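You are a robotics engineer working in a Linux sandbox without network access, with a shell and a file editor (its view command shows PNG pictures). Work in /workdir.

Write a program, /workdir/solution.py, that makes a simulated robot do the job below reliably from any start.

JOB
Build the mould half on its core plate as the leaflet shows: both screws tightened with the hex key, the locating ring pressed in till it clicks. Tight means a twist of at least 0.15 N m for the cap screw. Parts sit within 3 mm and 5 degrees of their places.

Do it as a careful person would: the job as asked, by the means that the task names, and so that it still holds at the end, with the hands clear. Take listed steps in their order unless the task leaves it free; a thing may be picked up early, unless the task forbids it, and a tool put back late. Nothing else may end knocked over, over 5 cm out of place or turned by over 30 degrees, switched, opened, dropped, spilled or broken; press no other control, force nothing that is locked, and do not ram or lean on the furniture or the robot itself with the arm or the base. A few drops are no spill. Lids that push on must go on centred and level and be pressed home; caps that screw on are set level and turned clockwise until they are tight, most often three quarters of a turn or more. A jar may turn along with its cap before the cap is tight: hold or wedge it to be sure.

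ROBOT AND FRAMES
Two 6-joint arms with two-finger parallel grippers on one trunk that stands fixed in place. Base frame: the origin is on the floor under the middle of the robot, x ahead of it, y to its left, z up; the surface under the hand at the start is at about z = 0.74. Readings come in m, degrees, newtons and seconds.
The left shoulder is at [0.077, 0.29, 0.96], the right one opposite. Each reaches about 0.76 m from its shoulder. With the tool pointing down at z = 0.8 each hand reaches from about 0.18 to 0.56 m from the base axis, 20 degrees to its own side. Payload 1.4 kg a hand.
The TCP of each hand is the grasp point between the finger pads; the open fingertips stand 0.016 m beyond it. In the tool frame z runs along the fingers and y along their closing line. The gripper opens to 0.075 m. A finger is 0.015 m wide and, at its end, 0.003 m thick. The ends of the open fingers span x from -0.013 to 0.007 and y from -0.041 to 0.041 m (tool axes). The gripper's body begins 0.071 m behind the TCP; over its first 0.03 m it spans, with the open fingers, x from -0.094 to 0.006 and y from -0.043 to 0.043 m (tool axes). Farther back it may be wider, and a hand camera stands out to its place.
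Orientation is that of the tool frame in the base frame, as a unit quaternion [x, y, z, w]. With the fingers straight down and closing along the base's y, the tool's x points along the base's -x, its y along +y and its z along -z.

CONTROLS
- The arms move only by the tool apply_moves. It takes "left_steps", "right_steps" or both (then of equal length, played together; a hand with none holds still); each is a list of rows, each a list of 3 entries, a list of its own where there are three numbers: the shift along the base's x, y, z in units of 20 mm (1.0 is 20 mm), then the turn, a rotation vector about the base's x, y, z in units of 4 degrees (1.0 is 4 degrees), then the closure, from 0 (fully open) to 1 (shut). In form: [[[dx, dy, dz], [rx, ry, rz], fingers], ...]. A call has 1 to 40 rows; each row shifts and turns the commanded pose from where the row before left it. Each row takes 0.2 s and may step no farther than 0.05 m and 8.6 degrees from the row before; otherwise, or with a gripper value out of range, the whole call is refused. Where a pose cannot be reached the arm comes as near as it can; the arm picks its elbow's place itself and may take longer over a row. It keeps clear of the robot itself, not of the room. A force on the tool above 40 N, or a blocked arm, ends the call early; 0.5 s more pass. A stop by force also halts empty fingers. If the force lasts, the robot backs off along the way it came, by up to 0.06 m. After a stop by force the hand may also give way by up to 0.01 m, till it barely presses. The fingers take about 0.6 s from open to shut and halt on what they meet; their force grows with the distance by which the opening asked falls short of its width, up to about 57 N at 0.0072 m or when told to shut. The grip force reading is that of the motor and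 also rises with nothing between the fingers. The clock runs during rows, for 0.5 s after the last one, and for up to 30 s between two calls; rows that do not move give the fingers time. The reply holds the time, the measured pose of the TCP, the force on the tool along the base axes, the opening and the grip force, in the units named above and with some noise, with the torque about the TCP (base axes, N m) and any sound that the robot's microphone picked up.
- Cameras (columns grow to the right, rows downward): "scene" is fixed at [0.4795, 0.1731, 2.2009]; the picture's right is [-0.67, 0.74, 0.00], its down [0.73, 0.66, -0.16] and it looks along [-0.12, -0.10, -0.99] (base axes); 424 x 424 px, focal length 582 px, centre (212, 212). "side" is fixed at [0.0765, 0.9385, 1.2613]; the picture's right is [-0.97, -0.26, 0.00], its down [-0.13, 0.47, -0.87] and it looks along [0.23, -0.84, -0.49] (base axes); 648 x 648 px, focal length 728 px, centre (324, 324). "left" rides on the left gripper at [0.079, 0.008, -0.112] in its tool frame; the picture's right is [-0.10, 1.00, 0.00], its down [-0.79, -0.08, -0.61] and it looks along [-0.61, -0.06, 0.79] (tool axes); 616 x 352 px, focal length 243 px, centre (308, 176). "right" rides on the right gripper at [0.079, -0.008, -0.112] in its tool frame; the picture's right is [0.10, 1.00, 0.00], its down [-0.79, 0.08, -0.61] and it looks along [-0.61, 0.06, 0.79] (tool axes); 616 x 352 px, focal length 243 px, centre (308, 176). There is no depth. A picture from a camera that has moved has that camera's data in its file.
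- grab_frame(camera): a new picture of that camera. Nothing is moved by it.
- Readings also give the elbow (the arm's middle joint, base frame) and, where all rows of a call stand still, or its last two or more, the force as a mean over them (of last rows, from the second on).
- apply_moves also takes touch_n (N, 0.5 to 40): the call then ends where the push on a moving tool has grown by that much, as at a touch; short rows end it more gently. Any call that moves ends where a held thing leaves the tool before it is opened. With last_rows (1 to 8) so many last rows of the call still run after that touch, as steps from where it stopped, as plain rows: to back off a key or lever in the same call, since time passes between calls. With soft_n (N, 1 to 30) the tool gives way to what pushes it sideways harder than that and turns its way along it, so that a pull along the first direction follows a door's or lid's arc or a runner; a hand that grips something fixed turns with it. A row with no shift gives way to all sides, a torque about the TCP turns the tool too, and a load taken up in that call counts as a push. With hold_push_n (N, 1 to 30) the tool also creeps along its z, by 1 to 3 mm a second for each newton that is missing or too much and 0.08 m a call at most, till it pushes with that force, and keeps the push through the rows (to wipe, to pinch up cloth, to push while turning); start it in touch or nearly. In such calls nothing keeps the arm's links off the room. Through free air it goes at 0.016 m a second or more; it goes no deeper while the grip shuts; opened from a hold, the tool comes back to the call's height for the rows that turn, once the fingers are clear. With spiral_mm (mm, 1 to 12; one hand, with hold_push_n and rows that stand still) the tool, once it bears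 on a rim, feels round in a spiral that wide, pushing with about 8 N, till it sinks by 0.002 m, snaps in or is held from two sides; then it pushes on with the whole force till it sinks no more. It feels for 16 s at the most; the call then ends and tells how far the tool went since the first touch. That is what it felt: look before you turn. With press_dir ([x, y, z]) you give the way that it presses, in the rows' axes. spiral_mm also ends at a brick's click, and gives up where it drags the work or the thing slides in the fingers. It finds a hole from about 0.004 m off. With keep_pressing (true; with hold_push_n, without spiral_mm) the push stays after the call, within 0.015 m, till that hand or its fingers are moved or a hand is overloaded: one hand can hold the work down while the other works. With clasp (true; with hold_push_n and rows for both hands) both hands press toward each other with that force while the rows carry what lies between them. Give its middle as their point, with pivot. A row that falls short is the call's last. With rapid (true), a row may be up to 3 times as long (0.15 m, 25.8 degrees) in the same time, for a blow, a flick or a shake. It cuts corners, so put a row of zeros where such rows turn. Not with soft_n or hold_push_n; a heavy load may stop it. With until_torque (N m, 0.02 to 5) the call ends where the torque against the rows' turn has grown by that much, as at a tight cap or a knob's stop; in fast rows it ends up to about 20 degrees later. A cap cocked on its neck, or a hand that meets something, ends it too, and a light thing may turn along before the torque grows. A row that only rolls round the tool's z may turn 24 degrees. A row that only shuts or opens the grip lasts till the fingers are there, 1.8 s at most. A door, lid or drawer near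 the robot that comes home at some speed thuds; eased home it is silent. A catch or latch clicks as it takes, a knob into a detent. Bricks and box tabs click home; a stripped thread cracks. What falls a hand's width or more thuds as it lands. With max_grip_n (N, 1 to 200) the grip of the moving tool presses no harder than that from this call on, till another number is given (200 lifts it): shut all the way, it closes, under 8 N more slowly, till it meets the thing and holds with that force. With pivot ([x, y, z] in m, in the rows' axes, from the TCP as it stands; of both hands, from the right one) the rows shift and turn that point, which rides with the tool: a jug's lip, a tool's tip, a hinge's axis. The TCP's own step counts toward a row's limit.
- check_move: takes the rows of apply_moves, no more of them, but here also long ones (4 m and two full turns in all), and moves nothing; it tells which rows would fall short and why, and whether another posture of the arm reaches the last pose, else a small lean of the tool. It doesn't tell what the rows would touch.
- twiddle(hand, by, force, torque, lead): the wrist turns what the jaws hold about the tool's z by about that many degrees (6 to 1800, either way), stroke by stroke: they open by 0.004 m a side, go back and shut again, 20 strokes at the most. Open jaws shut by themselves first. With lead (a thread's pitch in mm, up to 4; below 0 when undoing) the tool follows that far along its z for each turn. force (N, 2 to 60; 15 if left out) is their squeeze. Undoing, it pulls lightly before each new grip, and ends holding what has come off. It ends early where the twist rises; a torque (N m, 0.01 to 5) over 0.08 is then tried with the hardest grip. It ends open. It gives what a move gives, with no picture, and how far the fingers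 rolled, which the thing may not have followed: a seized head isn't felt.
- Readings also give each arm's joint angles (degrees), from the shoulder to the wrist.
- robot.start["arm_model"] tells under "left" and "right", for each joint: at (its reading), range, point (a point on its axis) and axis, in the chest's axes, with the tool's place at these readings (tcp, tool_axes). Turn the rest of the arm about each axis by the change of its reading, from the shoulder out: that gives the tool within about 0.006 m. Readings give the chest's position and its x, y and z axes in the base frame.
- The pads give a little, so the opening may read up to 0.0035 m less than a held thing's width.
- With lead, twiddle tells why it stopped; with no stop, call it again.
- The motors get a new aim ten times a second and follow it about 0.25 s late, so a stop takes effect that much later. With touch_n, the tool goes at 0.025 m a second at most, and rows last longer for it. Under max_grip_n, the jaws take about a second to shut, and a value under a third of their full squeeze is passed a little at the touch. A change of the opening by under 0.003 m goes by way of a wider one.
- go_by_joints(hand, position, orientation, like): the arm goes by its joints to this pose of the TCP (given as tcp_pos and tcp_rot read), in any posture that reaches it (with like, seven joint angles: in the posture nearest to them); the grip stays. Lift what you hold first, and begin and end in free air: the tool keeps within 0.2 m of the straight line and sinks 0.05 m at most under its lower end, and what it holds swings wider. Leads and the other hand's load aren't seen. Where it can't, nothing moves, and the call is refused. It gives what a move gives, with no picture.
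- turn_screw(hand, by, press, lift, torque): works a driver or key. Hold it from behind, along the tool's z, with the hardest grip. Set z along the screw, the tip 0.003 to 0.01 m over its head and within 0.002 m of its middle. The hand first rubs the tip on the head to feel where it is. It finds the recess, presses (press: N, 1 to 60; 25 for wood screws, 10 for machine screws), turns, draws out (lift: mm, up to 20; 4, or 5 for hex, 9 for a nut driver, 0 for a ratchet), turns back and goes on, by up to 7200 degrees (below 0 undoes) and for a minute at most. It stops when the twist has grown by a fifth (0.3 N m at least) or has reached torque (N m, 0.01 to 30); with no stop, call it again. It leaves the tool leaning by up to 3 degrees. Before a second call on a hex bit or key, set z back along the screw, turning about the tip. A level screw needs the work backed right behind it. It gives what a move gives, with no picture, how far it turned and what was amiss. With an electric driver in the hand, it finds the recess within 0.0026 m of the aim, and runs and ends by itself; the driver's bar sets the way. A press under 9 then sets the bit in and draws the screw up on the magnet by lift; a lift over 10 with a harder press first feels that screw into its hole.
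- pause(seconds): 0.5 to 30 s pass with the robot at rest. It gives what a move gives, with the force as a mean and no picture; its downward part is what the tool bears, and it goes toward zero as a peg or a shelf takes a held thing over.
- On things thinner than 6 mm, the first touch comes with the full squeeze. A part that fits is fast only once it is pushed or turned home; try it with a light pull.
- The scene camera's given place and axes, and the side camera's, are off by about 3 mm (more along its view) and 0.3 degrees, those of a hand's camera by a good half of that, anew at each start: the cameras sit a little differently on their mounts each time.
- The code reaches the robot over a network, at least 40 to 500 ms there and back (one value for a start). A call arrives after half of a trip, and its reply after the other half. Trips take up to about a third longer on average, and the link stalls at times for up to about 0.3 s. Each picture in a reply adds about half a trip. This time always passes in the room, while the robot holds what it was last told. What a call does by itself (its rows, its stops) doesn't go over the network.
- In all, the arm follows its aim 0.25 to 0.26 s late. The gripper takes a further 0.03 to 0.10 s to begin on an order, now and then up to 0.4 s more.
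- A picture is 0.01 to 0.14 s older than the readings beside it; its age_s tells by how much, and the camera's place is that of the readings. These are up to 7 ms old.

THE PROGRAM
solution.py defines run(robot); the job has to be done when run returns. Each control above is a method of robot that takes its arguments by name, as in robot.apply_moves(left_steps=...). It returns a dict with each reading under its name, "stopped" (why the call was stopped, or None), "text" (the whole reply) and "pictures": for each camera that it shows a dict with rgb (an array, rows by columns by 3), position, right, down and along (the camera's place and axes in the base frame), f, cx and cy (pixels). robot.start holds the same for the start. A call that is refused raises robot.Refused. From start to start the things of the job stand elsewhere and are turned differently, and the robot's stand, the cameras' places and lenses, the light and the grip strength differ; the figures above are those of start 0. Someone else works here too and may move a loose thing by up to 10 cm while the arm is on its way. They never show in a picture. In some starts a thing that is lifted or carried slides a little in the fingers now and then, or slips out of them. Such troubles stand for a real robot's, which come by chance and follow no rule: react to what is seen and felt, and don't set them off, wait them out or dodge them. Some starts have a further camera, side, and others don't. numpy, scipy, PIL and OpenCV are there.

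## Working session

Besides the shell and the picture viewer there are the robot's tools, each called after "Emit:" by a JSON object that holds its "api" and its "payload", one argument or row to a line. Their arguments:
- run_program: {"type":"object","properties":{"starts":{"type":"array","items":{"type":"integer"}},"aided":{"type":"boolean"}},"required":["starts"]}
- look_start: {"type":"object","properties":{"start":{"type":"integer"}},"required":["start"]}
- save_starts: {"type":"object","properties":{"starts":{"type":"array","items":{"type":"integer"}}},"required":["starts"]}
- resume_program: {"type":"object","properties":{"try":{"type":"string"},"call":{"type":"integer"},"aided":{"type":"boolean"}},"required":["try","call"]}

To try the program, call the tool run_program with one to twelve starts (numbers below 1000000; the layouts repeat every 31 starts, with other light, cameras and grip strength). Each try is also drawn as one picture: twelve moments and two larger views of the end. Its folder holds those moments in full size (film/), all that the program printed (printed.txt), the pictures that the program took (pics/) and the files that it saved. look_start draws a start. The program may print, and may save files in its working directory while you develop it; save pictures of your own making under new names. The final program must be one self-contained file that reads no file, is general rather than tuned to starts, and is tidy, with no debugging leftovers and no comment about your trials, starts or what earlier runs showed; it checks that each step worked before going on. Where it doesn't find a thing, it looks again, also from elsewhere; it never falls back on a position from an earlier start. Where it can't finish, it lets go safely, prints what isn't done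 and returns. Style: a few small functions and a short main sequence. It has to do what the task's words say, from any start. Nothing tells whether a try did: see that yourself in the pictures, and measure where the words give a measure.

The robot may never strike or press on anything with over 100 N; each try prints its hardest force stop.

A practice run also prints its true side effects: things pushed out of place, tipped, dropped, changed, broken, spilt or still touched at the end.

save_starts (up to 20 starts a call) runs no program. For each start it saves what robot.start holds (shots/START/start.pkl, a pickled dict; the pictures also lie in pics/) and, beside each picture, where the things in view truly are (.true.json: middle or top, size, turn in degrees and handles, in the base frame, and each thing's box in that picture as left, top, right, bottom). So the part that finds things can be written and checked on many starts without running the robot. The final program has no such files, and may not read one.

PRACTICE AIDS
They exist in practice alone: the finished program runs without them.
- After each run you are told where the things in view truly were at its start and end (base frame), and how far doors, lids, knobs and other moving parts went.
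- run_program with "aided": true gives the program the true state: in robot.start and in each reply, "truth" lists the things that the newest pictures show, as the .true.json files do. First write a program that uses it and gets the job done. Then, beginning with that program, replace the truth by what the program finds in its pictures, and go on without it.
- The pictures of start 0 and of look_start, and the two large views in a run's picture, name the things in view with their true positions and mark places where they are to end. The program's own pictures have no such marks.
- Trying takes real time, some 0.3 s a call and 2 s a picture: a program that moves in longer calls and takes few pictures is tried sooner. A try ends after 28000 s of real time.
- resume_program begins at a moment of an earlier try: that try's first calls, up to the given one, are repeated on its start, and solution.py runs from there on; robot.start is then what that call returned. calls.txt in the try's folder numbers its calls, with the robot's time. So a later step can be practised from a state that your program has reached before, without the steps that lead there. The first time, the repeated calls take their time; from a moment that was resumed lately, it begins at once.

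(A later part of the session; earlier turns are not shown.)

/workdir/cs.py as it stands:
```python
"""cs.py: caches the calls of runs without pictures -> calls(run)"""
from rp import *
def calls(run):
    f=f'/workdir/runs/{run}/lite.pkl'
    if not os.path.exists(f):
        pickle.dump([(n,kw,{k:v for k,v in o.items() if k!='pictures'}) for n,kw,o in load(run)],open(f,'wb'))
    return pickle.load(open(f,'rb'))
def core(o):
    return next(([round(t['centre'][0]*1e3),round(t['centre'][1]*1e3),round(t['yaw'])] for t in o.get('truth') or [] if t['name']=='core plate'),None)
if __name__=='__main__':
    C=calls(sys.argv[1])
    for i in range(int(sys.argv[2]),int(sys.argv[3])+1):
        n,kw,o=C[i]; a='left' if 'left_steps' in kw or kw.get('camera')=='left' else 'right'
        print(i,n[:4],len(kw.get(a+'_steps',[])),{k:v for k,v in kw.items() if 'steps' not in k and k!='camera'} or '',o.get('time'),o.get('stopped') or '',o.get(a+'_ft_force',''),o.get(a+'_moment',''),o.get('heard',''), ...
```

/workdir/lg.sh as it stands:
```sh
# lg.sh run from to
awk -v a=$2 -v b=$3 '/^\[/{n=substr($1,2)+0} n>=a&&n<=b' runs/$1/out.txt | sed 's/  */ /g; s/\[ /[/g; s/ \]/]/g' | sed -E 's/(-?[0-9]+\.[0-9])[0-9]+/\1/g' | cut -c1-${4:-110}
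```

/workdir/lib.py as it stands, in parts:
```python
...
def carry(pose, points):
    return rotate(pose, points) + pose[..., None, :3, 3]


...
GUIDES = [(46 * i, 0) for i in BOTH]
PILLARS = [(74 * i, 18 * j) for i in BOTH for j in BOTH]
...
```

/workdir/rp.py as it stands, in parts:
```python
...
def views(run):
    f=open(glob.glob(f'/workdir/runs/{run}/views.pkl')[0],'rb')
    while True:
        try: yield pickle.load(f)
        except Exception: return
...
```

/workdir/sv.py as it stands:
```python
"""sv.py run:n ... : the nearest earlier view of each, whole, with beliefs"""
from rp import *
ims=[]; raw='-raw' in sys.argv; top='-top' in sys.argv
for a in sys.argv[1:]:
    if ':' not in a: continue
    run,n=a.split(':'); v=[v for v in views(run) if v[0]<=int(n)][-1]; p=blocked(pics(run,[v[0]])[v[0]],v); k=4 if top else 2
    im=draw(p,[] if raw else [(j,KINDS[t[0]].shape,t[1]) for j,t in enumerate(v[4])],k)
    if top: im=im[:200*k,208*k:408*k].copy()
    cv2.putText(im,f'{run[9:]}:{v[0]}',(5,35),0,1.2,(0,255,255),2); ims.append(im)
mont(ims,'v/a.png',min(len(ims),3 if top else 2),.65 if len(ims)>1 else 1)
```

```bash
cd /workdir; cat src/d_find.py; python sv.py 014_start16:301 014_start16:314 014_start16:459 014_start16:509; sh lg.sh 014_start16 296 316; sh lg.sh 014_start16 455 476
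```

```text
# ---------------------------------------------------------------- finding things

def flat(points):
    return points[..., X] + 1j * points[..., Y]


def on_plane(picture, camera, pixels, height):
    """Where the rays through pixels meet a level, as x + iy."""
    slant = (pixels - picture.centre) / picture.focal
    rays = rotate(camera, np.c_[slant.real, slant.imag, np.ones(len(slant))])
    return flat(camera[:3, 3]) + flat(rays) * (height - camera[Z, 3]) / np.minimum(rays[:, Z], -1e-3)


def worth_searching(spots, camera, margin):
    """Which spots on the table lie within the arms' reach and are not seen at a grazing angle."""
    reach = np.minimum(abs(spots - 60 - 300j), abs(spots - 60 + 300j))
    steep = abs(spots - flat(camera[:3, 3])) < 1.3 * (camera[Z, 3] - TABLE) + margin
    return (reach < 750 + margin) & (spots.real > -150) & (steep | (camera[Z, 3] > TABLE + 550))


def edge_pixels(picture, camera, blur, margin):
    """Pixels on clear edges over the table that no known thing explains, and their directions."""
    field, power = picture.field(blur).view('c8')[..., 0], picture.tensor[..., 2]
    rows, columns = np.nonzero((abs(field) > 0.35) & (power > picture.grain / 2))
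    pixels, ways = columns + 1j * rows, np.exp(0.5j * np.angle(field[rows, columns]))
    beside = [map_coordinates(power, (p.imag, p.real), order=1) for p in (pixels + 1j * ways, pixels - 1j * ways)]
    spots = on_plane(picture, camera, pixels, TABLE)
    keep = (power[rows, columns] > np.maximum(*beside)) & worth_searching(spots, camera, margin)
    return pixels[keep], ways[keep]


def table_colour(picture, camera):
    spots = shift(RANDOM.uniform(170, 800, 1500), RANDOM.uniform(-650, 650, 1500), TABLE)[:, :3, 3]
    colours = np.r_[picture.colours(carry(inv(camera), spots)), [(150, 150, 150)]]
    return np.quantile(colours, 0.65, axis=0)


def looks_like(picture, thing, pose):
    """Whether the colours at a pose, taken against the table's, are those of a thing; None if glare hides them."""
    if thing.name in ('leaflet', 'rack'):
        return True
    colours = picture.colours(carry(pose, thing.shape.body), thing)
    colours = colours[colours.max(1) < 235] / picture.white
    if len(colours) < 15:
        return None if thing.kind.hue else True
    hue, saturation, value = cv2.cvtColor(colours.astype('f4')[None], cv2.COLOR_RGB2HSV)[0].T
    if thing.kind.hue:
        tinted = saturation > 0.4
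        if tinted.mean() < 0.3:
            return None if np.median(value) > 1.1 else False
        return bool(abs(np.median((hue[tinted] - thing.kind.hue + 180) % 360) - 180) < 10)
    if thing.name in ('spacer block', 'cap screw'):
        around = picture.colours(carry(pose, 1.7 * thing.shape.edges[:200, :3] - 0.7 * thing.shape.corners.mean(0)))
        light = np.quantile(around / picture.white, 0.75) if thing.lost and len(around) and not thing.round else 1
        return bool(np.mean((value < 0.7 * light) & (saturation * value < 0.15)) > 0.5)
    if thing.name == 'ejector pin':
        return bool(np.mean(saturation * np.minimum(value, 0.5) < 0.15) > 0.5)
    return bool(np.mean((saturation < 0.3) & (value > 0.2)) > 0.5)


def lay_on_edges(picture, camera, anchors, size):
    """Places and yaws that lay some level edge of a thing on some edge in the picture."""
    pixels, ways = edge_pixels(picture, camera, 2.0 if size > 100 else 1.0, size)
    some = RANDOM.permutation(np.repeat(np.arange(len(pixels)), int(2 + size / 6)))[:120000]
    anchors, pixels = RANDOM.choice(anchors, len(some)), pixels[some]
    spots, ahead = (on_plane(picture, camera, p, TABLE + anchors[:, Z])
                    for p in (pixels, pixels + ways[some] * RANDOM.choice(BOTH, len(some))))
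    yaws = np.angle((ahead - spots) / flat(anchors[:, 3:]))
    return spots - np.exp(1j * yaws) * flat(anchors), yaws


def guesses(picture, camera, shape, rest, borne, count=10):
    """The likeliest poses of a shape that rests in a given way; borne tells where its middle may be."""
    edges = shape.facing(carry(inv(rest), np.array([[0, 40, 2000]]))[0], 1500)
    level = edges[abs(rotate(rest, edges[:, 3:6])[:, Z]) < 0.15]
    straight = abs(level[:, 3:6]).max(1) == 1
    level = level[straight] if straight.mean() > 0.15 else level
    spots, yaws = lay_on_edges(picture, camera, np.c_[carry(rest, level[:, :3]), rotate(rest, level[:, 3:6])],
                               shape.size.max())
    middles = spots + np.exp(1j * yaws) * flat(carry(rest, shape.solids[0]).mean(0))
    sensible = worth_searching(spots, camera, shape.size.max() / 2) & borne(np.c_[middles.real, middles.imag])
    if shape is KINDS['leaflet'].shape:
        behind = ((flat(camera[:3, 3]) - spots) / np.exp(1j * yaws)).real / (camera[Z, 3] - TABLE)
        sensible &= (np.cos(yaws - np.angle(spots)) > 0.7) & (abs(spots) > 400) & (behind < 0.38)
    spots, yaws = spots[sensible], yaws[sensible]
    if not len(spots):
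        return []
    rounds = ((level[:14], 2.0, len(spots) // 6 + 9, 0), (edges[:50], 2.0, 500, 0), (edges[:150], 2.0, 100, 4),
              (edges[:150], 1.3, 50, 2), (edges[:200], 1.0, 100, 0))
    for points, blur, keep, jitter in rounds:
        poses = shift(spots.real, spots.imag, TABLE) @ turn(Z, yaws / RAD) @ rest
        best = np.argsort(-picture.agreement(inv(camera) @ poses, points, blur))
        if keep <= 100:
            best = best[np.sort(np.unique(np.round(spots[best] / 5), return_index=True)[1])]
        spots, yaws, poses = spots[best[:keep]], yaws[best[:keep]], poses[best[:keep]]
        if jitter:
            noise = jitter * RANDOM.normal(size=(3, 8, len(spots))) * np.sign(np.arange(8))[:, None]
            spots, yaws = (spots + noise[0] + 1j * noise[1]).ravel(), (yaws + noise[2] * 2 / shape.size.max()).ravel()
    return poses[~np.tril(abs(spots[:, None] - spots) < 12, -1).any(1)][:count]

[297] left True [0.9 0.8 7.8] [-0.0 -0.1 0.8 0.0 0.0 -0.1]
[297] === STEP 7 install return spring t=602
[297] plan return spring right tilt 52 x 0 w 19 price 6.6 take 3.7 use 1.6 
[299] jolt return spring [1.4 1.6 -0.3 0.0 0.0 0.4] [0.6 0.7]
[299] confirm True [0.7 0.8 0.4] [0.9 1.6 -0.0 0.0 0.0 0.4]
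[301] LOST pin retainer [0.8 0.7 62.1]
[301] LOST return spring [0.1 1. 3.2]
[301] confirm False [0.1 1. 3.2] [0.0 -0.0 -0. -0. 0. -0.0]
the return spring is not where it was
[308] found pin retainer [661.3 -51.8 739.9] 1.0 [0.7 1. 0.0]
[308] found return spring [623.1 48.6 740.] 1.0 [0.6 1. 0.]
[308] plan return spring right tilt 52 x 0 w 19 price 6.6 take 3.7 use 1.6 
[310] confirm True [0.7 1. 2.3] [-0.4 -1.4 0.0 0. 0. -0.8]
[312] confirm True [0.5 1. 1.0] [-0.2 0.2 -0.0 0. -0. -0.4]
[314] LOST return spring [0.5 1. 0.9]
[314] confirm False [0.5 1. 0.9] [-0.1 -0.0 -0.0 0. -0. 0.]
the return spring is not where it was
[455] not pin retainer core plate [406.3 -319.5 800.1] 1.0 [0.1 0.8 0.5]
[457] found pin retainer [403.6 -309.9 777.5] 1.0 [0.8 0.9 0.6]
[457] plan pin retainer right tilt 10 x 0 w 56 price 0.5 take 0.3 use 0.1 
[459] LOST pin retainer [0.2 0.8 11.5]
[459] not pin retainer core plate [406.2 -319.5 800.1] 1.0 [0.3 0.9 20.7]
[459] confirm False [0.3 0.9 20.7] [-0. -0.0 -0. -0. 0. -0.]
the pin retainer is not where it was
[461] not pin retainer core plate [406.3 -319.5 800.1] 1.0 [0.3 0.9 32.0]
[463] not pin retainer core plate [406.3 -319.6 800.1] 1.0 [0.2 0.8 2.1]
[465] found pin retainer [403.4 -309.4 775.6] 1.0 [0.8 0.9 0.7]
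[465] plan pin retainer right tilt 10 x 0 w 56 price 0.5 take 0.3 use 0.1 
[467] LOST pin retainer [0.2 0.8 12.0]
[467] not pin retainer core plate [406.3 -319.6 800.1] 1.0 [0.3 0.9 21.0]
[467] confirm False [0.3 0.9 21.0] [0.0 -0.0 -0. -0. 0. -0.]
the pin retainer is not where it was
[469] LOST ejector plate [0.4 1. 0.7]
[469] not pin retainer core plate [406.3 -319.6 800.1] 1.0 [0.2 0.9 5.6]
[471] not pin retainer core plate [406.3 -319.6 800.1] 1.0 [0.3 0.9 28.7]
[471] found ejector plate [495.4 -203.6 737.0] 1.0 [0.7 0.9 0.0]
[473] found pin retainer [403.8 -310.1 777.6] 1.0 [0.8 0.7 0.7]
[473] plan pin retainer right tilt 0 x 0 w 56 price 0.2 take 0.1 use 0.1 
[475] LOST core plate [0.5 0.6 2.]
[475] LOST pin retainer [0.2 0.9 10.8]
[475] confirm False [0.2 0.9 10.8] [-0.0 -0.0 0. 0. 0. -0.]
the pin retainer is not where it was
```

View /workdir/v/a.png

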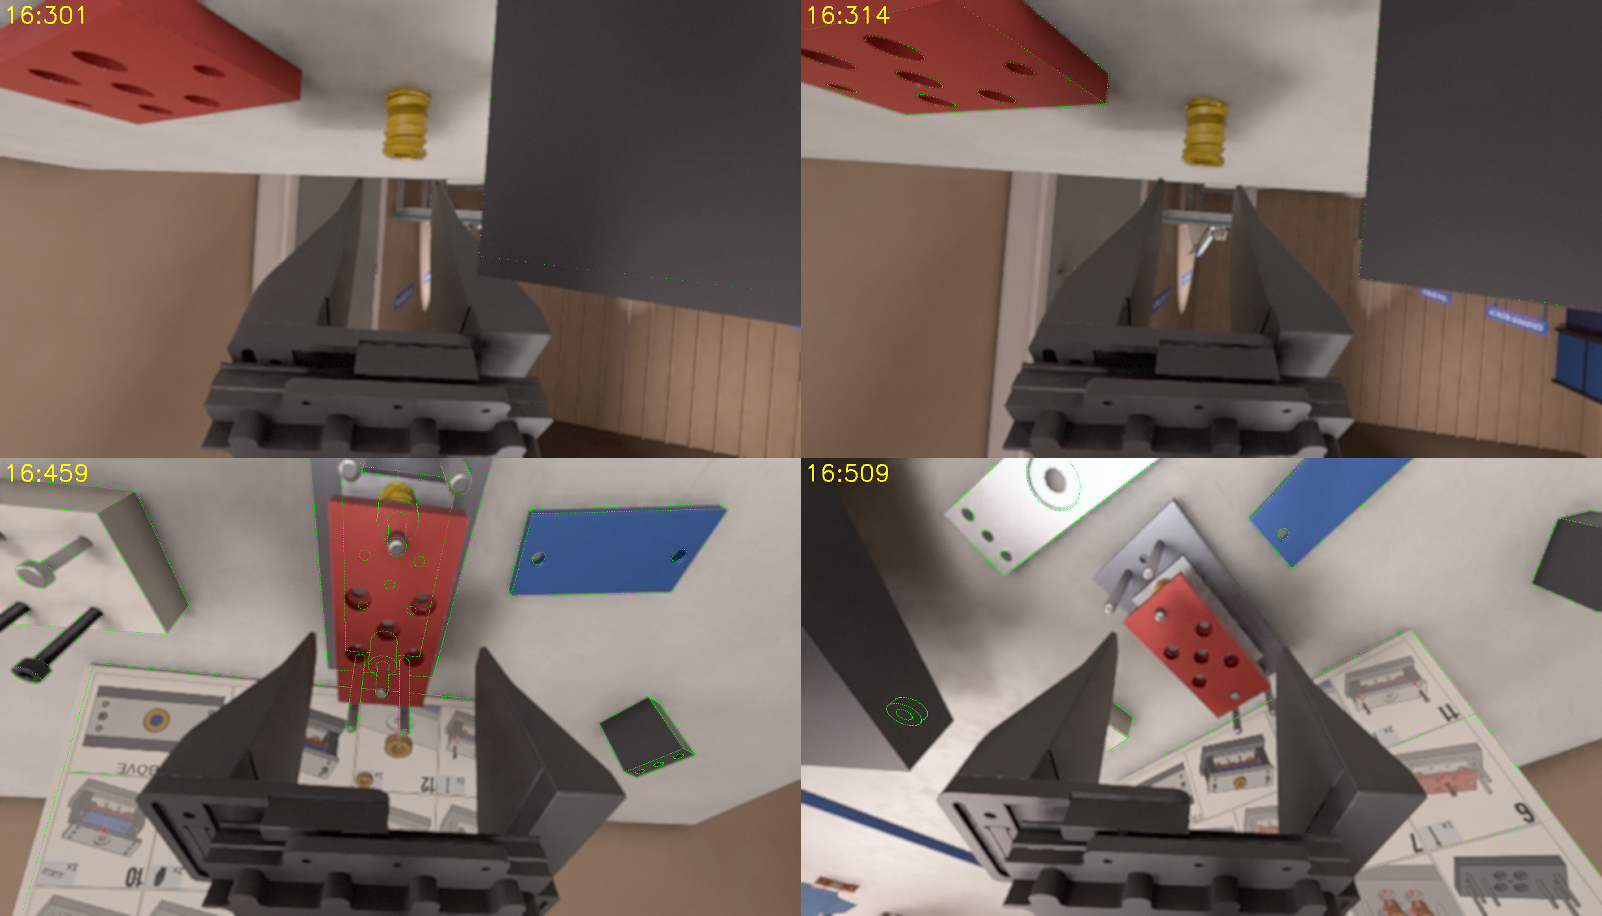

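```bash
cd /workdir; sh lg.sh 014_start16 316 455 | grep -v "  *not \|confirm True" | cut -c1-90 | sed -n '1,12p;38,75p'; python - <<'EOF'
from cs import *
C=calls('014_start16'); last={}
for i,(n,kw,o) in enumerate(C[:560]):
    for nm in ('pin retainer','return spring','core plate'):
        v=sorted([tuple(int(x*1000) for x in t['centre'])+(t['tilt'],) for t in o.get('truth') or [] if t['name']==nm])
        if v and (nm not in last or len(v)==len(last[nm]) and abs(np.array(v)-last[nm]).max()>3) and i>290 and max(x[2] for x in v)<830: print(i,nm,v)
        if v and len(v)>=len(last.get(nm,[])): last[nm]=v
EOF
```

```text
[321] found return spring [622.9 48.4 740.] 1.0 [0.6 1. 0.]
[321] plan return spring right tilt 52 x 0 w 19 price 6.6 take 3.7 use 1.6 
[325] LOST return spring [0.5 1. 1.7]
[325] confirm False [0.5 1. 1.7] [-0.0 0.1 -0. -0. -0. -0.0]
[332] found return spring [622.8 48.5 740.] 1.0 [0.6 1. 0.0]
[332] plan return spring right tilt 52 x 0 w 19 price 6.6 take 3.7 use 1.6 
[336] LOST return spring [0.5 1. 0.5]
[336] confirm False [0.5 1. 0.5] [-0.0 -0.0 -0. -0. -0. -0.0]
[343] found return spring [622.7 48.6 740.] 1.0 [0.6 1. 0.]
[343] plan return spring right tilt 52 x 0 w 19 price 6.6 take 3.6 use 1.6 
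[352] width 18.8 [-0.8 -1.1 -2.1 -0.0 0.0 -0.1]
[354] hold True [0.9 0.6 0.3] [-0.1 -0.0 0.3 0.1 1.3 -0.]
[416] sink to 7 [2.7 1.6 15.3 -0.2 -0.5 0.2]
[417] wiggled [2.4 1.6 14.1 -0.1 -0.4 0.2]
[418] sink to 7 [2.6 1.4 14.1 0.0 -0.2 0.1]
[419] wiggled [2.0 1.8 14.4 -0.4 -0.4 0.0]
[431] line 4 [-1.2 0.2 -2.0 0.0 0.2 0.1]
[432] sink to 17 [0.2 0.1 19.7 -0.0 -0.4 -0.]
[433] sink to 15 [0.0 -0.6 18.4 0.0 -0.3 -0.1]
[434] wiggled [0.3 1.0 16.4 -0.1 -0.2 0.1]
[435] sink to -1 [1.0 1.6 10.8 0.0 -0.6 0.2]
[436] wiggled [0.9 1.2 11.1 -0.2 -0.3 -0.2]
[437] sink to -1 [0.9 0.5 11.2 -0.1 -0.5 0.0]
[438] wiggled [0.7 -0.1 10.5 -0.5 -0.4 -0.1]
[439] sink to 4 [0.9 0.4 10.0 -0.4 -0.4 -0.0]
[440] wiggled [0.8 1.9 7.6 -0.1 -0.2 -0.]
[441] sink to -1 [1.0 1.3 5.5 0.0 -0.3 0.]
[442] wiggled [0.9 0.9 6.5 -0.1 -0.7 -0.0]
[446] left False [0.1 0.6 10.7] [0. 0. 0. 0. 0. 0.]
[449] peered False [0.4 0.8 28.5] [0. 0. 0. 0. 0. 0.]
[451] peered False [0.2 0.6 11.9] [0. 0. 0. 0. 0. 0.]
377 return spring [(585, -96, 779, 0)]
384 return spring [(371, -282, 805, 1)]
385 return spring [(372, -282, 792, 1)]
387 return spring [(371, -281, 787, 0)]
400 pin retainer [(644, -39, 750, 4)]
410 pin retainer [(404, -314, 823, 5)]
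435 pin retainer [(404, -314, 822, 5)]
477 return spring [(436, -347, 787, 0)]
485 return spring [(371, -281, 787, 0)]
487 return spring [(436, -347, 787, 0)]
492 return spring [(371, -281, 787, 0)]
494 return spring [(436, -347, 787, 0)]
509 return spring [(371, -281, 787, 0)]
523 return spring [(436, -347, 787, 0)]
525 return spring [(371, -281, 787, 0)]
527 return spring [(436, -347, 787, 0)]
530 return spring [(371, -281, 787, 0)]
532 return spring [(436, -347, 787, 0)]
559 return spring [(371, -281, 787, 0)]
```

```bash
cd /workdir; sh lg.sh 014_start16 387 415 | cut -c1-100; sh lg.sh 014_start16 521 560 | grep -v "  *not \|confirm True" | cut -c1-100 | head -20; python sv.py 014_start16:397 014_start16:400 014_start16:403 014_start16:408; python cs.py 014_start16 392 402
```

```text
[389] left True [0.7 0.9 7.8] [0.2 0.5 0.5 -0.3 0.4 0.0]
[389] === STEP 9 install pin retainer t=826
[389] plan pin retainer left tilt 52 x -40 w 56 price 20.3 take 10.1 use 0.1 
[399] width 55.9 [-0.5 -0.1 -0.7 0.0 -0.2 0.0]
[401] hold True [0.7 0.7 1.1] [0.0 0.2 0.7 0.0 -0.5 -0.2]
[403] hold True [0.9 0.7 19.1] [-0.8 -0.1 -5.3 0.0 5.3 -0.1]
[408] sink to 17 [2.1 1.9 20.6 -0.2 -0.4 0.0]
[409] wiggled [1.3 0.2 19.2 -0.2 -0.3 0.]
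[410] sink to -1 [2.2 -0.1 11.7 -0. -0.8 -0.2]
[411] wiggled [2.2 0.8 12.9 -0.6 -0.6 0.0]
[412] sink to -1 [2.4 1.0 12.1 -0.3 -0.9 0.1]
[413] wiggled [2.3 0.6 13.5 -0.3 -0.5 -0.1]
[414] sink to 7 [2.7 1.5 14.1 -0.0 -0.2 0.0]
[415] wiggled [2.2 1.1 14.3 -0.2 -0.5 0.0]
[521] LOST pin retainer [0.2 0.6 16.2]
[525] jolt ejector plate [4.9 -1.8 -3.2 0.8 1.9 -1.0] [0.5 0.5]
392 grab 0  None     [404, -314, 135]
393 appl 13  844.0  [0.6, 1.1, 0.3] [-0.02, 0.02, -0.02]  [404, -314, 135]
394 grab 0  None     [404, -314, 135]
395 appl 10  847.4  [-0.8, -0.1, -0.8] [0.01, -0.01, -0.01]  [404, -314, 135]
396 grab 0  None     [404, -314, 135]
397 appl 6  850.0  [-1.4, 0.5, 0.1] [0.01, 0.0, 0.01]  [404, -314, 135]
398 appl 1  851.1  [4.6, -2.2, -0.5] [0.07, 0.0, 0.04]  [404, -314, 135]
399 appl 3  853.0  [0.2, -0.7, 1.0] [0.05, -0.09, 0.02]  [404, -314, 135]
400 appl 6  855.1  [0.7, -0.1, -3.4] [0.02, 0.02, -0.03]  [404, -314, 135]
401 grab 0  None     [404, -314, 135]
402 appl 27  862.0  [-3.5, 4.4, -2.3] [0.01, 0.01, -0.05]  [404, -314, 135]
```

View /workdir/v/a.png

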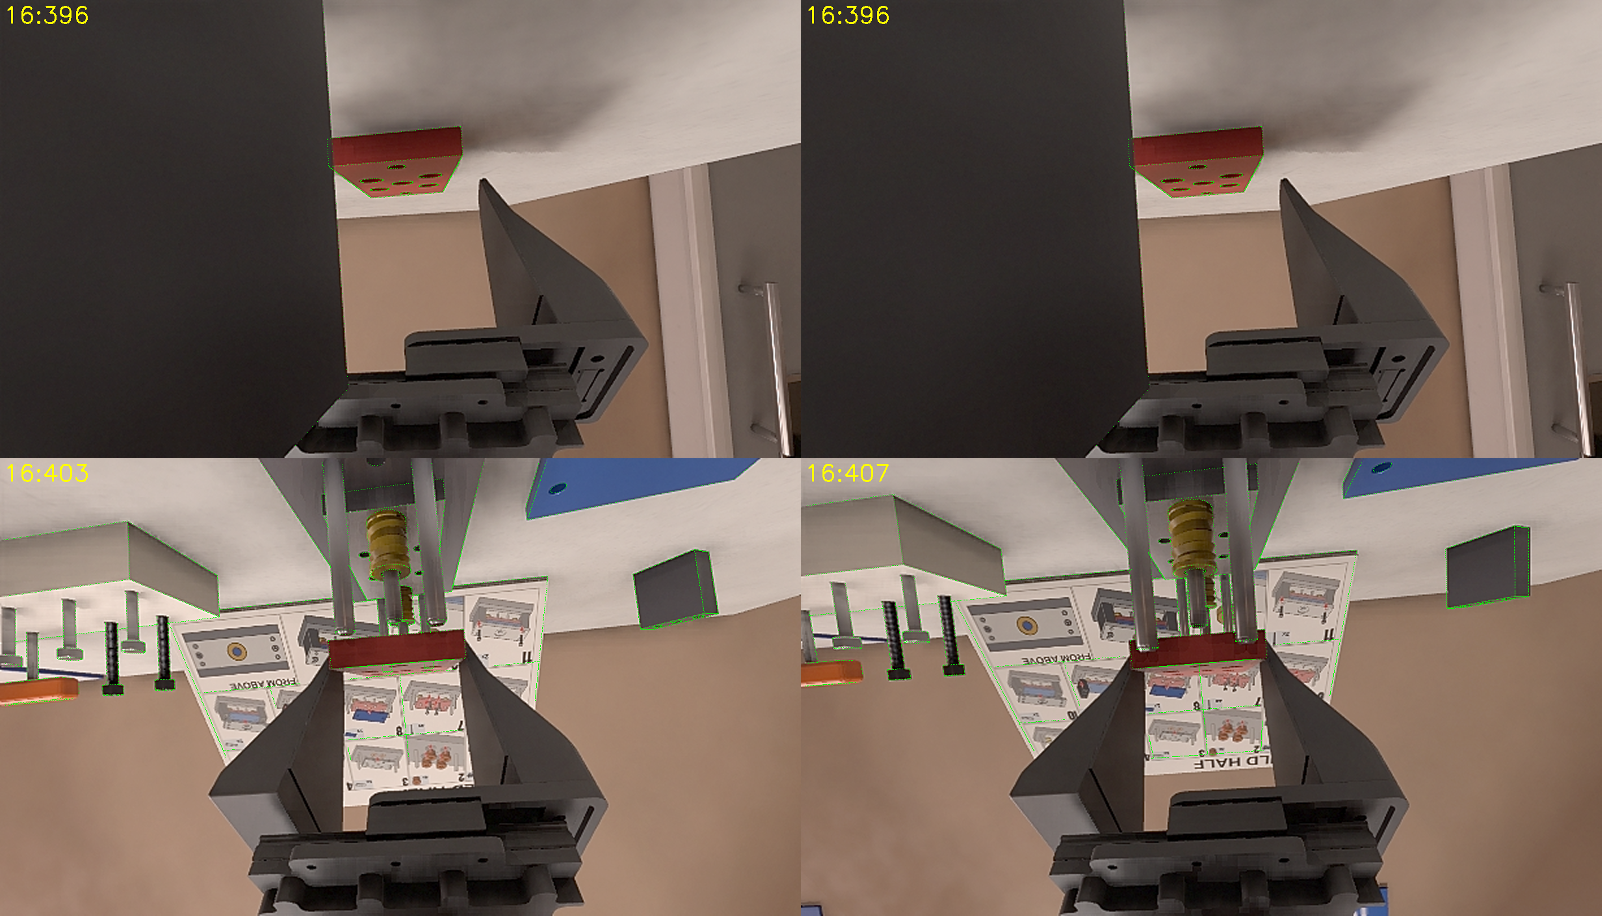

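```bash
cd /workdir; sh lg.sh 014_start16 526 600 | grep -v "  *not \|confirm True" | cut -c1-100 | head -14; echo; sh lg.sh 014_start26 108 290 | grep -v "confirm True" | cut -c1-100 | awk '!/sink|wigg/ || NR%4==0' | head -70
```

```text
[564] found core plate [406.9 -319.4 740.] 1.0 [0.6 1. 0.0]
[589] jolt pin retainer [-0.9 0.1 10.8 -0.2 -1.9 -0.2] [0.4 0.8]
[589] found pin retainer core plate [406.4 -318.8 810.2] 1.0 [0.8 0.9 11.7]
[595] touch [-0.4 0.3 -1.5]
[596] press 5 [-6.1 -0.3 -9.9] [0.5, -0.7, 0.8]
[599] pressed True [0.5 -0.0 61.7]
[599] === STEP 10 install sprue puller t=1327
[599] plan sprue puller right tilt -12 x 0 w 12 price 4.9 take 0.5 use 4.3 

[108] SLIP [404.3 -249.1 855.6] stopped in row 8 (right hand): the held thing left the tool; the com
[108] TROUBLE
the core insert slipped out of the fingers
[122] found core insert [382.2 -291.9 748.5] 0.1 [0.6 1. 0.0]
[122] plan core insert right tilt 85 x 0 w 22 price 22.4 take 0.1 use 5.3 RELAY [418.1 -229.9 748.5]
[130] width 20.1 [0.8 0.2 -0.3 0.2 0.0 -0.1]
[132] hold True [0.7 0.7 1.1] [0.7 -0.0 -0.3 0.0 -2.1 -0.]
[141] not core insert core plate [483.8 29.7 741.1] 1.0 None
[141] found core insert [417.5 -230.5 748.5] 0.1 [0.6 1. 0.0]
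[141] left True [0.6 1. 0.0] [0.0 -0.5 0.5 -0.0 -0. 0.0]
[141] plan core insert right tilt 52 x 0 w 22 price 16.0 take 0.9 use 5.3 
[149] width 20.2 [0.9 -0.7 -0.2 0.1 0.2 -0.0]
[151] hold True [0.7 0.7 0.8] [-0.4 -0.1 -0.5 0.1 1.1 -0.]
[165] TROUBLE
the core insert cannot be lined up
[169] jolt core insert [-0.2 0.2 0.0 0.5 -0.3 0.] [0.6 0.7]
[178] left True [0.8 1. 0.6] [0.9 -3.4 -0. 0. -0. -0.9]
[178] plan core insert left tilt 45 x 0 w 22 price 8.8 take 2.8 use 5.7 
[190] width 21.0 [-3.6 1. -6.0 0.0 0.5 0.0]
[192] hold True [0.5 0.7 13.2] [0.9 -0.1 2.0 -0.4 -0.1 -0.]
[194] LOST core plate [0.1 0.8 7.2]
[194] found core plate [495.5 -1.2 740.0] 1.0 [0.8 0.8 5.9]
[200] sink to 14 [1.1 1.3 18.8 0.4 -0.5 -0.2]
[204] sink to 14 [0.8 2.2 19.1 0.1 -0.4 -0.1]
[211] hold True [0.7 0.7 0.9] [0.6 -0.1 0.1 -0.2 -1. 0.]
[219] wiggled [-1.5 2.7 19.2 0.2 0.1 0.3]
[223] wiggled [-0.2 0.8 18.6 0.3 -0.0 0.5]
[235] line 3 [0.7 -1.2 -0.7 -0.1 0.1 0.1]
[236] sink to 16 [1.4 -0.1 18.5 0.1 -0.3 -0.0]
[240] wiggled [0.9 0.0 18.2 -0.0 -0.4 0.2]
[244] wiggled [1.1 0.1 18.3 0.0 -0.3 0.1]
[246] TROUBLE
the core insert does not go in
[255] left True [0.8 1. 1.6] [-1.9 -0.3 -0.0 -0. -0. -1.3]
[255] plan core insert left tilt 45 x 0 w 22 price 8.8 take 1.7 use 6.6 
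[262] width 21.0 [2.1 0.0 0.6 -0.1 -0.1 -0.0]
[264] hold True [0.6 0.7 1.0] [0.4 0.3 0.0 0.2 -0.6 0.]
[268] LOST core insert [0.6 0.6 0.0]
[269] sink to 16 [0.9 -0.1 14.6 -0.1 0.0 -0.0]
[275] left True [0.8 0.4 0.3] [0.0 -0.0 0.0 0.0 0.2 0.0]
[282] found core insert [502.8 -80.5 740.] 1.0 [0.8 1. 0.0]
[282] === STEP 5 install core insert t=578
[282] plan core insert right tilt 20 x 0 w 22 price 5.9 take 1.1 use 4.8 
[290] width 20.7 [-2.4 -1.4 -0.3 -0.1 0.4 -0.0]
```

```bash
cd /workdir; python cs.py 014_start26 150 166 | cut -c1-90; python sv.py 014_start26:153 014_start26:157 014_start26:192 014_start26:198
```

```text
150 appl 6  283.9  [0.4, -1.0, -0.5] [0.04, -0.03, 0.02]  [510, 18, 3]
151 grab 0  None     [510, 18, 3]
152 appl 30  290.9  [1.5, 0.8, -0.9] [-0.03, 0.02, -0.01]  [510, 18, 3]
153 grab 0  None     [510, 18, 3]
154 appl 12  294.3  [0.8, -0.1, 2.7] [-0.05, 0.18, 0.09]  [510, 18, 3]
155 grab 0  None     [510, 18, 3]
156 appl 11  297.6  [1.4, 1.1, 0.2] [-0.04, 0.12, 0.06]  [510, 18, 3]
157 grab 0  None     [510, 18, 3]
158 appl 11  300.8  [1.0, 2.1, 3.8] [-0.1, 0.25, -0.06]  [510, 18, 3]
159 grab 0  None     [510, 18, 3]
160 appl 11  304.0  [2.5, 1.4, 4.6] [-0.06, 0.31, -0.04]  [510, 18, 3]
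161 grab 0  None     [510, 18, 3]
162 appl 11  307.2  [2.1, 1.7, 4.4] [-0.06, 0.37, -0.01]  [510, 18, 3]
163 grab 0  None     [510, 18, 3]
164 appl 11  310.6  [2.2, 3.0, 7.1] [-0.11, 0.43, -0.04]  [510, 18, 3]
165 grab 0  None     [510, 18, 3]
166 appl 1  311.9  [1.9, 3.1, 4.1] [-0.07, 0.33, -0.1]  [510, 18, 3]
```

View /workdir/v/a.png

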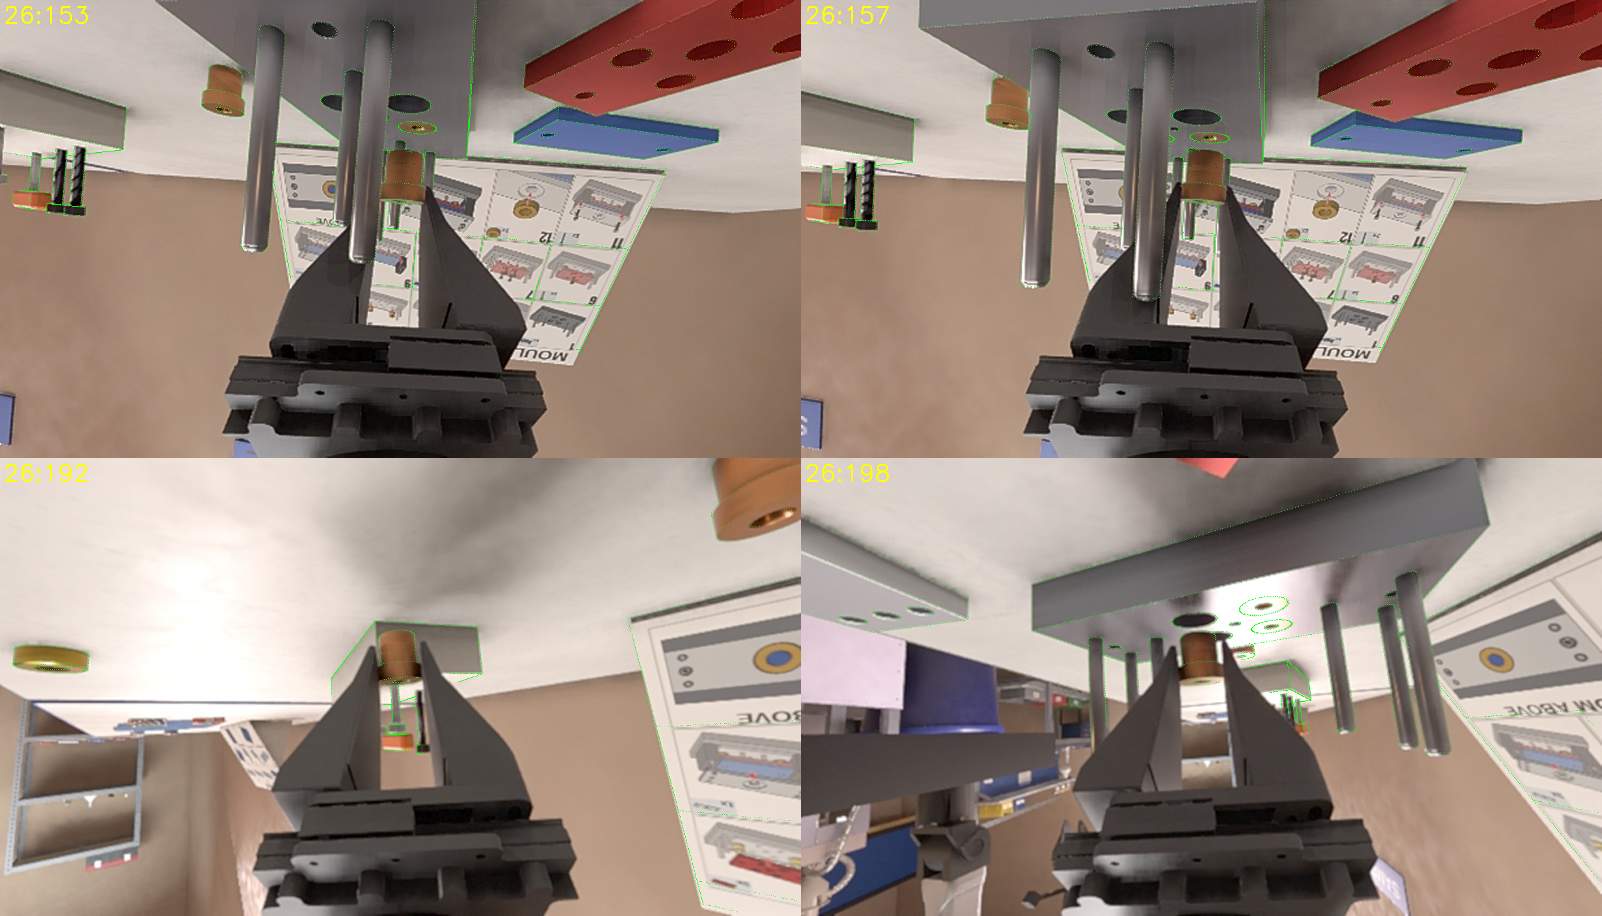

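```bash
cd /workdir; python cs.py 014_start26 179 191 | cut -c1-90; python - <<'EOF'
from cs import *
V={v[0]:v for v in views('014_start26')}
tops=np.array([(*s,93.5) for s in PILLARS]+[(*s,83.5) for s in GUIDES])
for n in (153,155,157,165,180,182,184,186,188):
    if n not in V: continue
    v=V[n]; tool=v[2][1]; c=[t[1] for t in v[4] if t[0]=='core plate'][0]
    P=carry(inv(tool)@c,tops); print(n,v[1],round(v[2][0]),(v[3]@tool)[:3,3].round(),[p.round().tolist() for p in P if abs(p[1])<90 and p[2]<0])
EOF
```

```text
179 appl 17  338.1  [1.2, -1.2, 1.0] [-0.07, 0.05, -0.05]  [504, 3, 14]
180 appl 31  345.0  [0.5, -0.8, 0.4] [0.04, 0.02, 0.01]  [504, 3, 14]
181 grab 0  None     [504, 3, 14]
182 appl 13  348.6  [-1.2, 3.4, 1.0] [-0.03, -0.03, -0.01]  [504, 3, 14]
183 grab 0  None     [504, 3, 14]
184 appl 11  351.8  [0.8, -0.8, 0.1] [-0.03, 0.03, -0.02]  [504, 3, 14]
185 grab 0  None     [504, 3, 14]
186 appl 11  355.0  [-0.6, 2.0, -0.4] [-0.01, -0.03, 0.03]  [504, 3, 14]
187 grab 0  None     [504, 3, 14]
188 appl 5  357.1  [-3.7, 6.4, 1.0] [0.02, -0.04, -0.02]  [504, 3, 14]
189 appl 1  357.9  [4.8, -6.1, -2.7] [0.07, 0.03, -0.02]  [504, 3, 14]
190 appl 3  359.2  [-1.3, 0.8, -0.1] [0.02, -0.03, 0.0]  [504, 3, 14]
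191 appl 6  361.1  [0.2, 0.4, -1.7] [-0.03, -0.02, 0.03]  [504, 3, 14]
153 right 20 [474.  33. 816.] [[14.0, -14.0, -47.0], [9.0, -49.0, -40.0], [3.0, -24.0, -16.0]]
155 right 20 [479.  36. 808.] [[9.0, -17.0, -56.0], [3.0, -52.0, -49.0], [-2.0, -28.0, -25.0]]
157 right 20 [480.  36. 808.] [[9.0, -17.0, -57.0], [3.0, -52.0, -50.0], [-2.0, -28.0, -25.0]]
165 right 20 [481.  36. 807.] [[9.0, -18.0, -58.0], [3.0, -53.0, -51.0], [-2.0, -28.0, -27.0]]
```

```bash
cd /workdir; python - <<'EOF'
from cs import *
C=calls('014_start26')
for i in range(165,180): o=C[i][2]; print(i,C[i][0][:4],len(C[i][1].get('right_steps',[])),o.get('right_tcp_pos'),core(o))
EOF
sh lg.sh 014_start28 146 182 | cut -c1-100|head -30;  sh lg.sh 014_start28 256 292 | cut -c1-100 | head -20
```

```text
165 grab 0 None [510, 18, 3]
166 appl 1 [0.4947, 0.0323, 0.7996] [510, 18, 3]
167 appl 7 [0.4875, 0.0306, 0.8029] [509, 18, 3]
168 appl 22 [0.4471, -0.216, 0.7671] [504, 3, 14]
169 grab 0 None [504, 3, 14]
170 appl 18 [0.4714, -0.1938, 0.7914] [504, 3, 14]
171 grab 0 None [504, 3, 14]
172 appl 11 [0.4728, -0.1951, 0.7784] [504, 3, 14]
173 grab 0 None [504, 3, 14]
174 appl 6 [0.4709, -0.1955, 0.7646] [504, 3, 14]
175 appl 1 [0.4712, -0.1964, 0.7653] [504, 3, 14]
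176 appl 3 [0.4716, -0.1957, 0.7649] [504, 3, 14]
177 appl 7 [0.4719, -0.1973, 0.8151] [504, 3, 14]
178 grab 0 None [504, 3, 14]
179 appl 17 [0.1302, -0.5613, 1.0091] [504, 3, 14]
[146] sink to 10 [-0.1 -0.7 10.7 -0.1 -0.1 -0.1]
[150] left True [0.8 0.5 0.1] [0.0 -0.0 0.0 0.0 -0.0 0.]
[150] === STEP 6 install support plate t=273
[150] plan support plate left tilt 52 x 40 w 56 price 31.9 take 21.9 use 0.7 
[152] BEWILDERED 3
[152] jolt pin retainer [-7.1 3.7 0.9 0.0 0.4 0.3] [0.4 0.5]
[152] LOST pin retainer [0.5 1. 4.7]
[152] confirm True [0.9 0.5 39.0] [-0.8 -0.5 -0.0 -0.0 -0.0 -0.0]
[156] jolt ejector plate [-9.2 9.6 0.0 -0.0 0.0 -1.0] [0.5 0.7]
[161] width 55.6 [0.1 2.8 3.8 1.0 -0.4 0.]
[163] hold True [0.5 0.9 28.4] [-0.9 -0.3 3.2 -0.2 1.0 0.4]
[165] hold True [0.5 0.9 2.1] [-0. -0.1 0.1 -0.0 -0.0 -0.0]
[167] hold True [0.4 0.9 4.9] [-0.0 -0.1 0.1 -0.2 -0.1 -0.0]
[169] hold True [0.4 0.9 2.1] [-0.0 -0.0 0.0 -0.0 -0.0 -0.0]
[170] sink to 53 [-0.5 -0.5 60.9 0.3 0. -0.0]
[171] wiggled [-1.9 -0.9 57.2 0.2 0.4 -0.2]
[172] sink to 52 [-0.3 -0.6 51.6 0.2 0.1 -0.4]
[173] sink to 27 [-0.1 -0.9 28.2 0.4 0.1 -0.4]
[174] sink to 3 [0.5 -0.5 5.5 0.2 0.0 -0.2]
[175] sink to -1 [0.3 -0.5 3.9 0.4 0.0 -0.1]
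[176] wiggled [-2.5 -0.3 4.0 0.7 0.2 0.0]
[180] jolt support plate [-0.2 0.6 4.3 0.6 -0.8 0.1] [0.4 0.9]
[180] LOST rack [0.1 0.7 3.8]
[180] left True [0.9 0.3 4.6] [-0.2 0.3 4.3 0.6 -0.8 0.1]
[182] jolt locating ring [-8.3 1.6 0.0 -0.0 -0.0 0.8] [0.2 0.7]
[256] jolt return spring [-0.8 -0.1 3.2 -0.1 -0.3 -0.0] [0.7 0.8]
[256] left True [0.8 0.9 2.5] [-0.3 -0.1 1.8 -0.1 -0.3 -0.0]
[256] === STEP 9 install pin retainer t=503
[258] found pin retainer [480.4 270.9 736.2] 1.0 [0.8 1. 0.1]
[260] jolt pin retainer [-8.3 0.9 2.7 -0.9 0.8 -0.6] [0.4 0.8]
[260] jolt spacer block [-6.3 7.0 -1.4 -0.0 0.0 1.6] [0.3 0.6]
[260] TROUBLE
no arm can bring the pin retainer to its place
[262] TROUBLE
no arm can bring the pin retainer to its place
[262] plan pin retainer left tilt 10 x 0 w 56 price 1.3 take 0.1 use 1.2 
[269] width 56.0 [-0.0 -1.0 -0.0 -0.1 0.1 -0.0]
[271] hold True [0.9 0.9 3.0] [-0.7 0.1 0.8 0.0 -0.3 0.1]
[279] line 3 [0.2 0.1 2.0 0.1 -0.1 0.1]
[280] sink to 17 [-0.5 0.6 17.8 0.0 -0.1 0.1]
[281] sink to -1 [0.1 0.8 0.5 0.2 -0.2 0.1]
[285] left True [0.8 0.9 2.3] [0.1 0.2 0.2 -0.0 -0.4 -0.1]
[285] === STEP 10 install sprue puller t=558
[285] plan sprue puller right tilt 30 x 0 w 12 price 5.5 take 0.9 use 4.0 
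[288] LOST rack [0.9 0.5 79.4]
```

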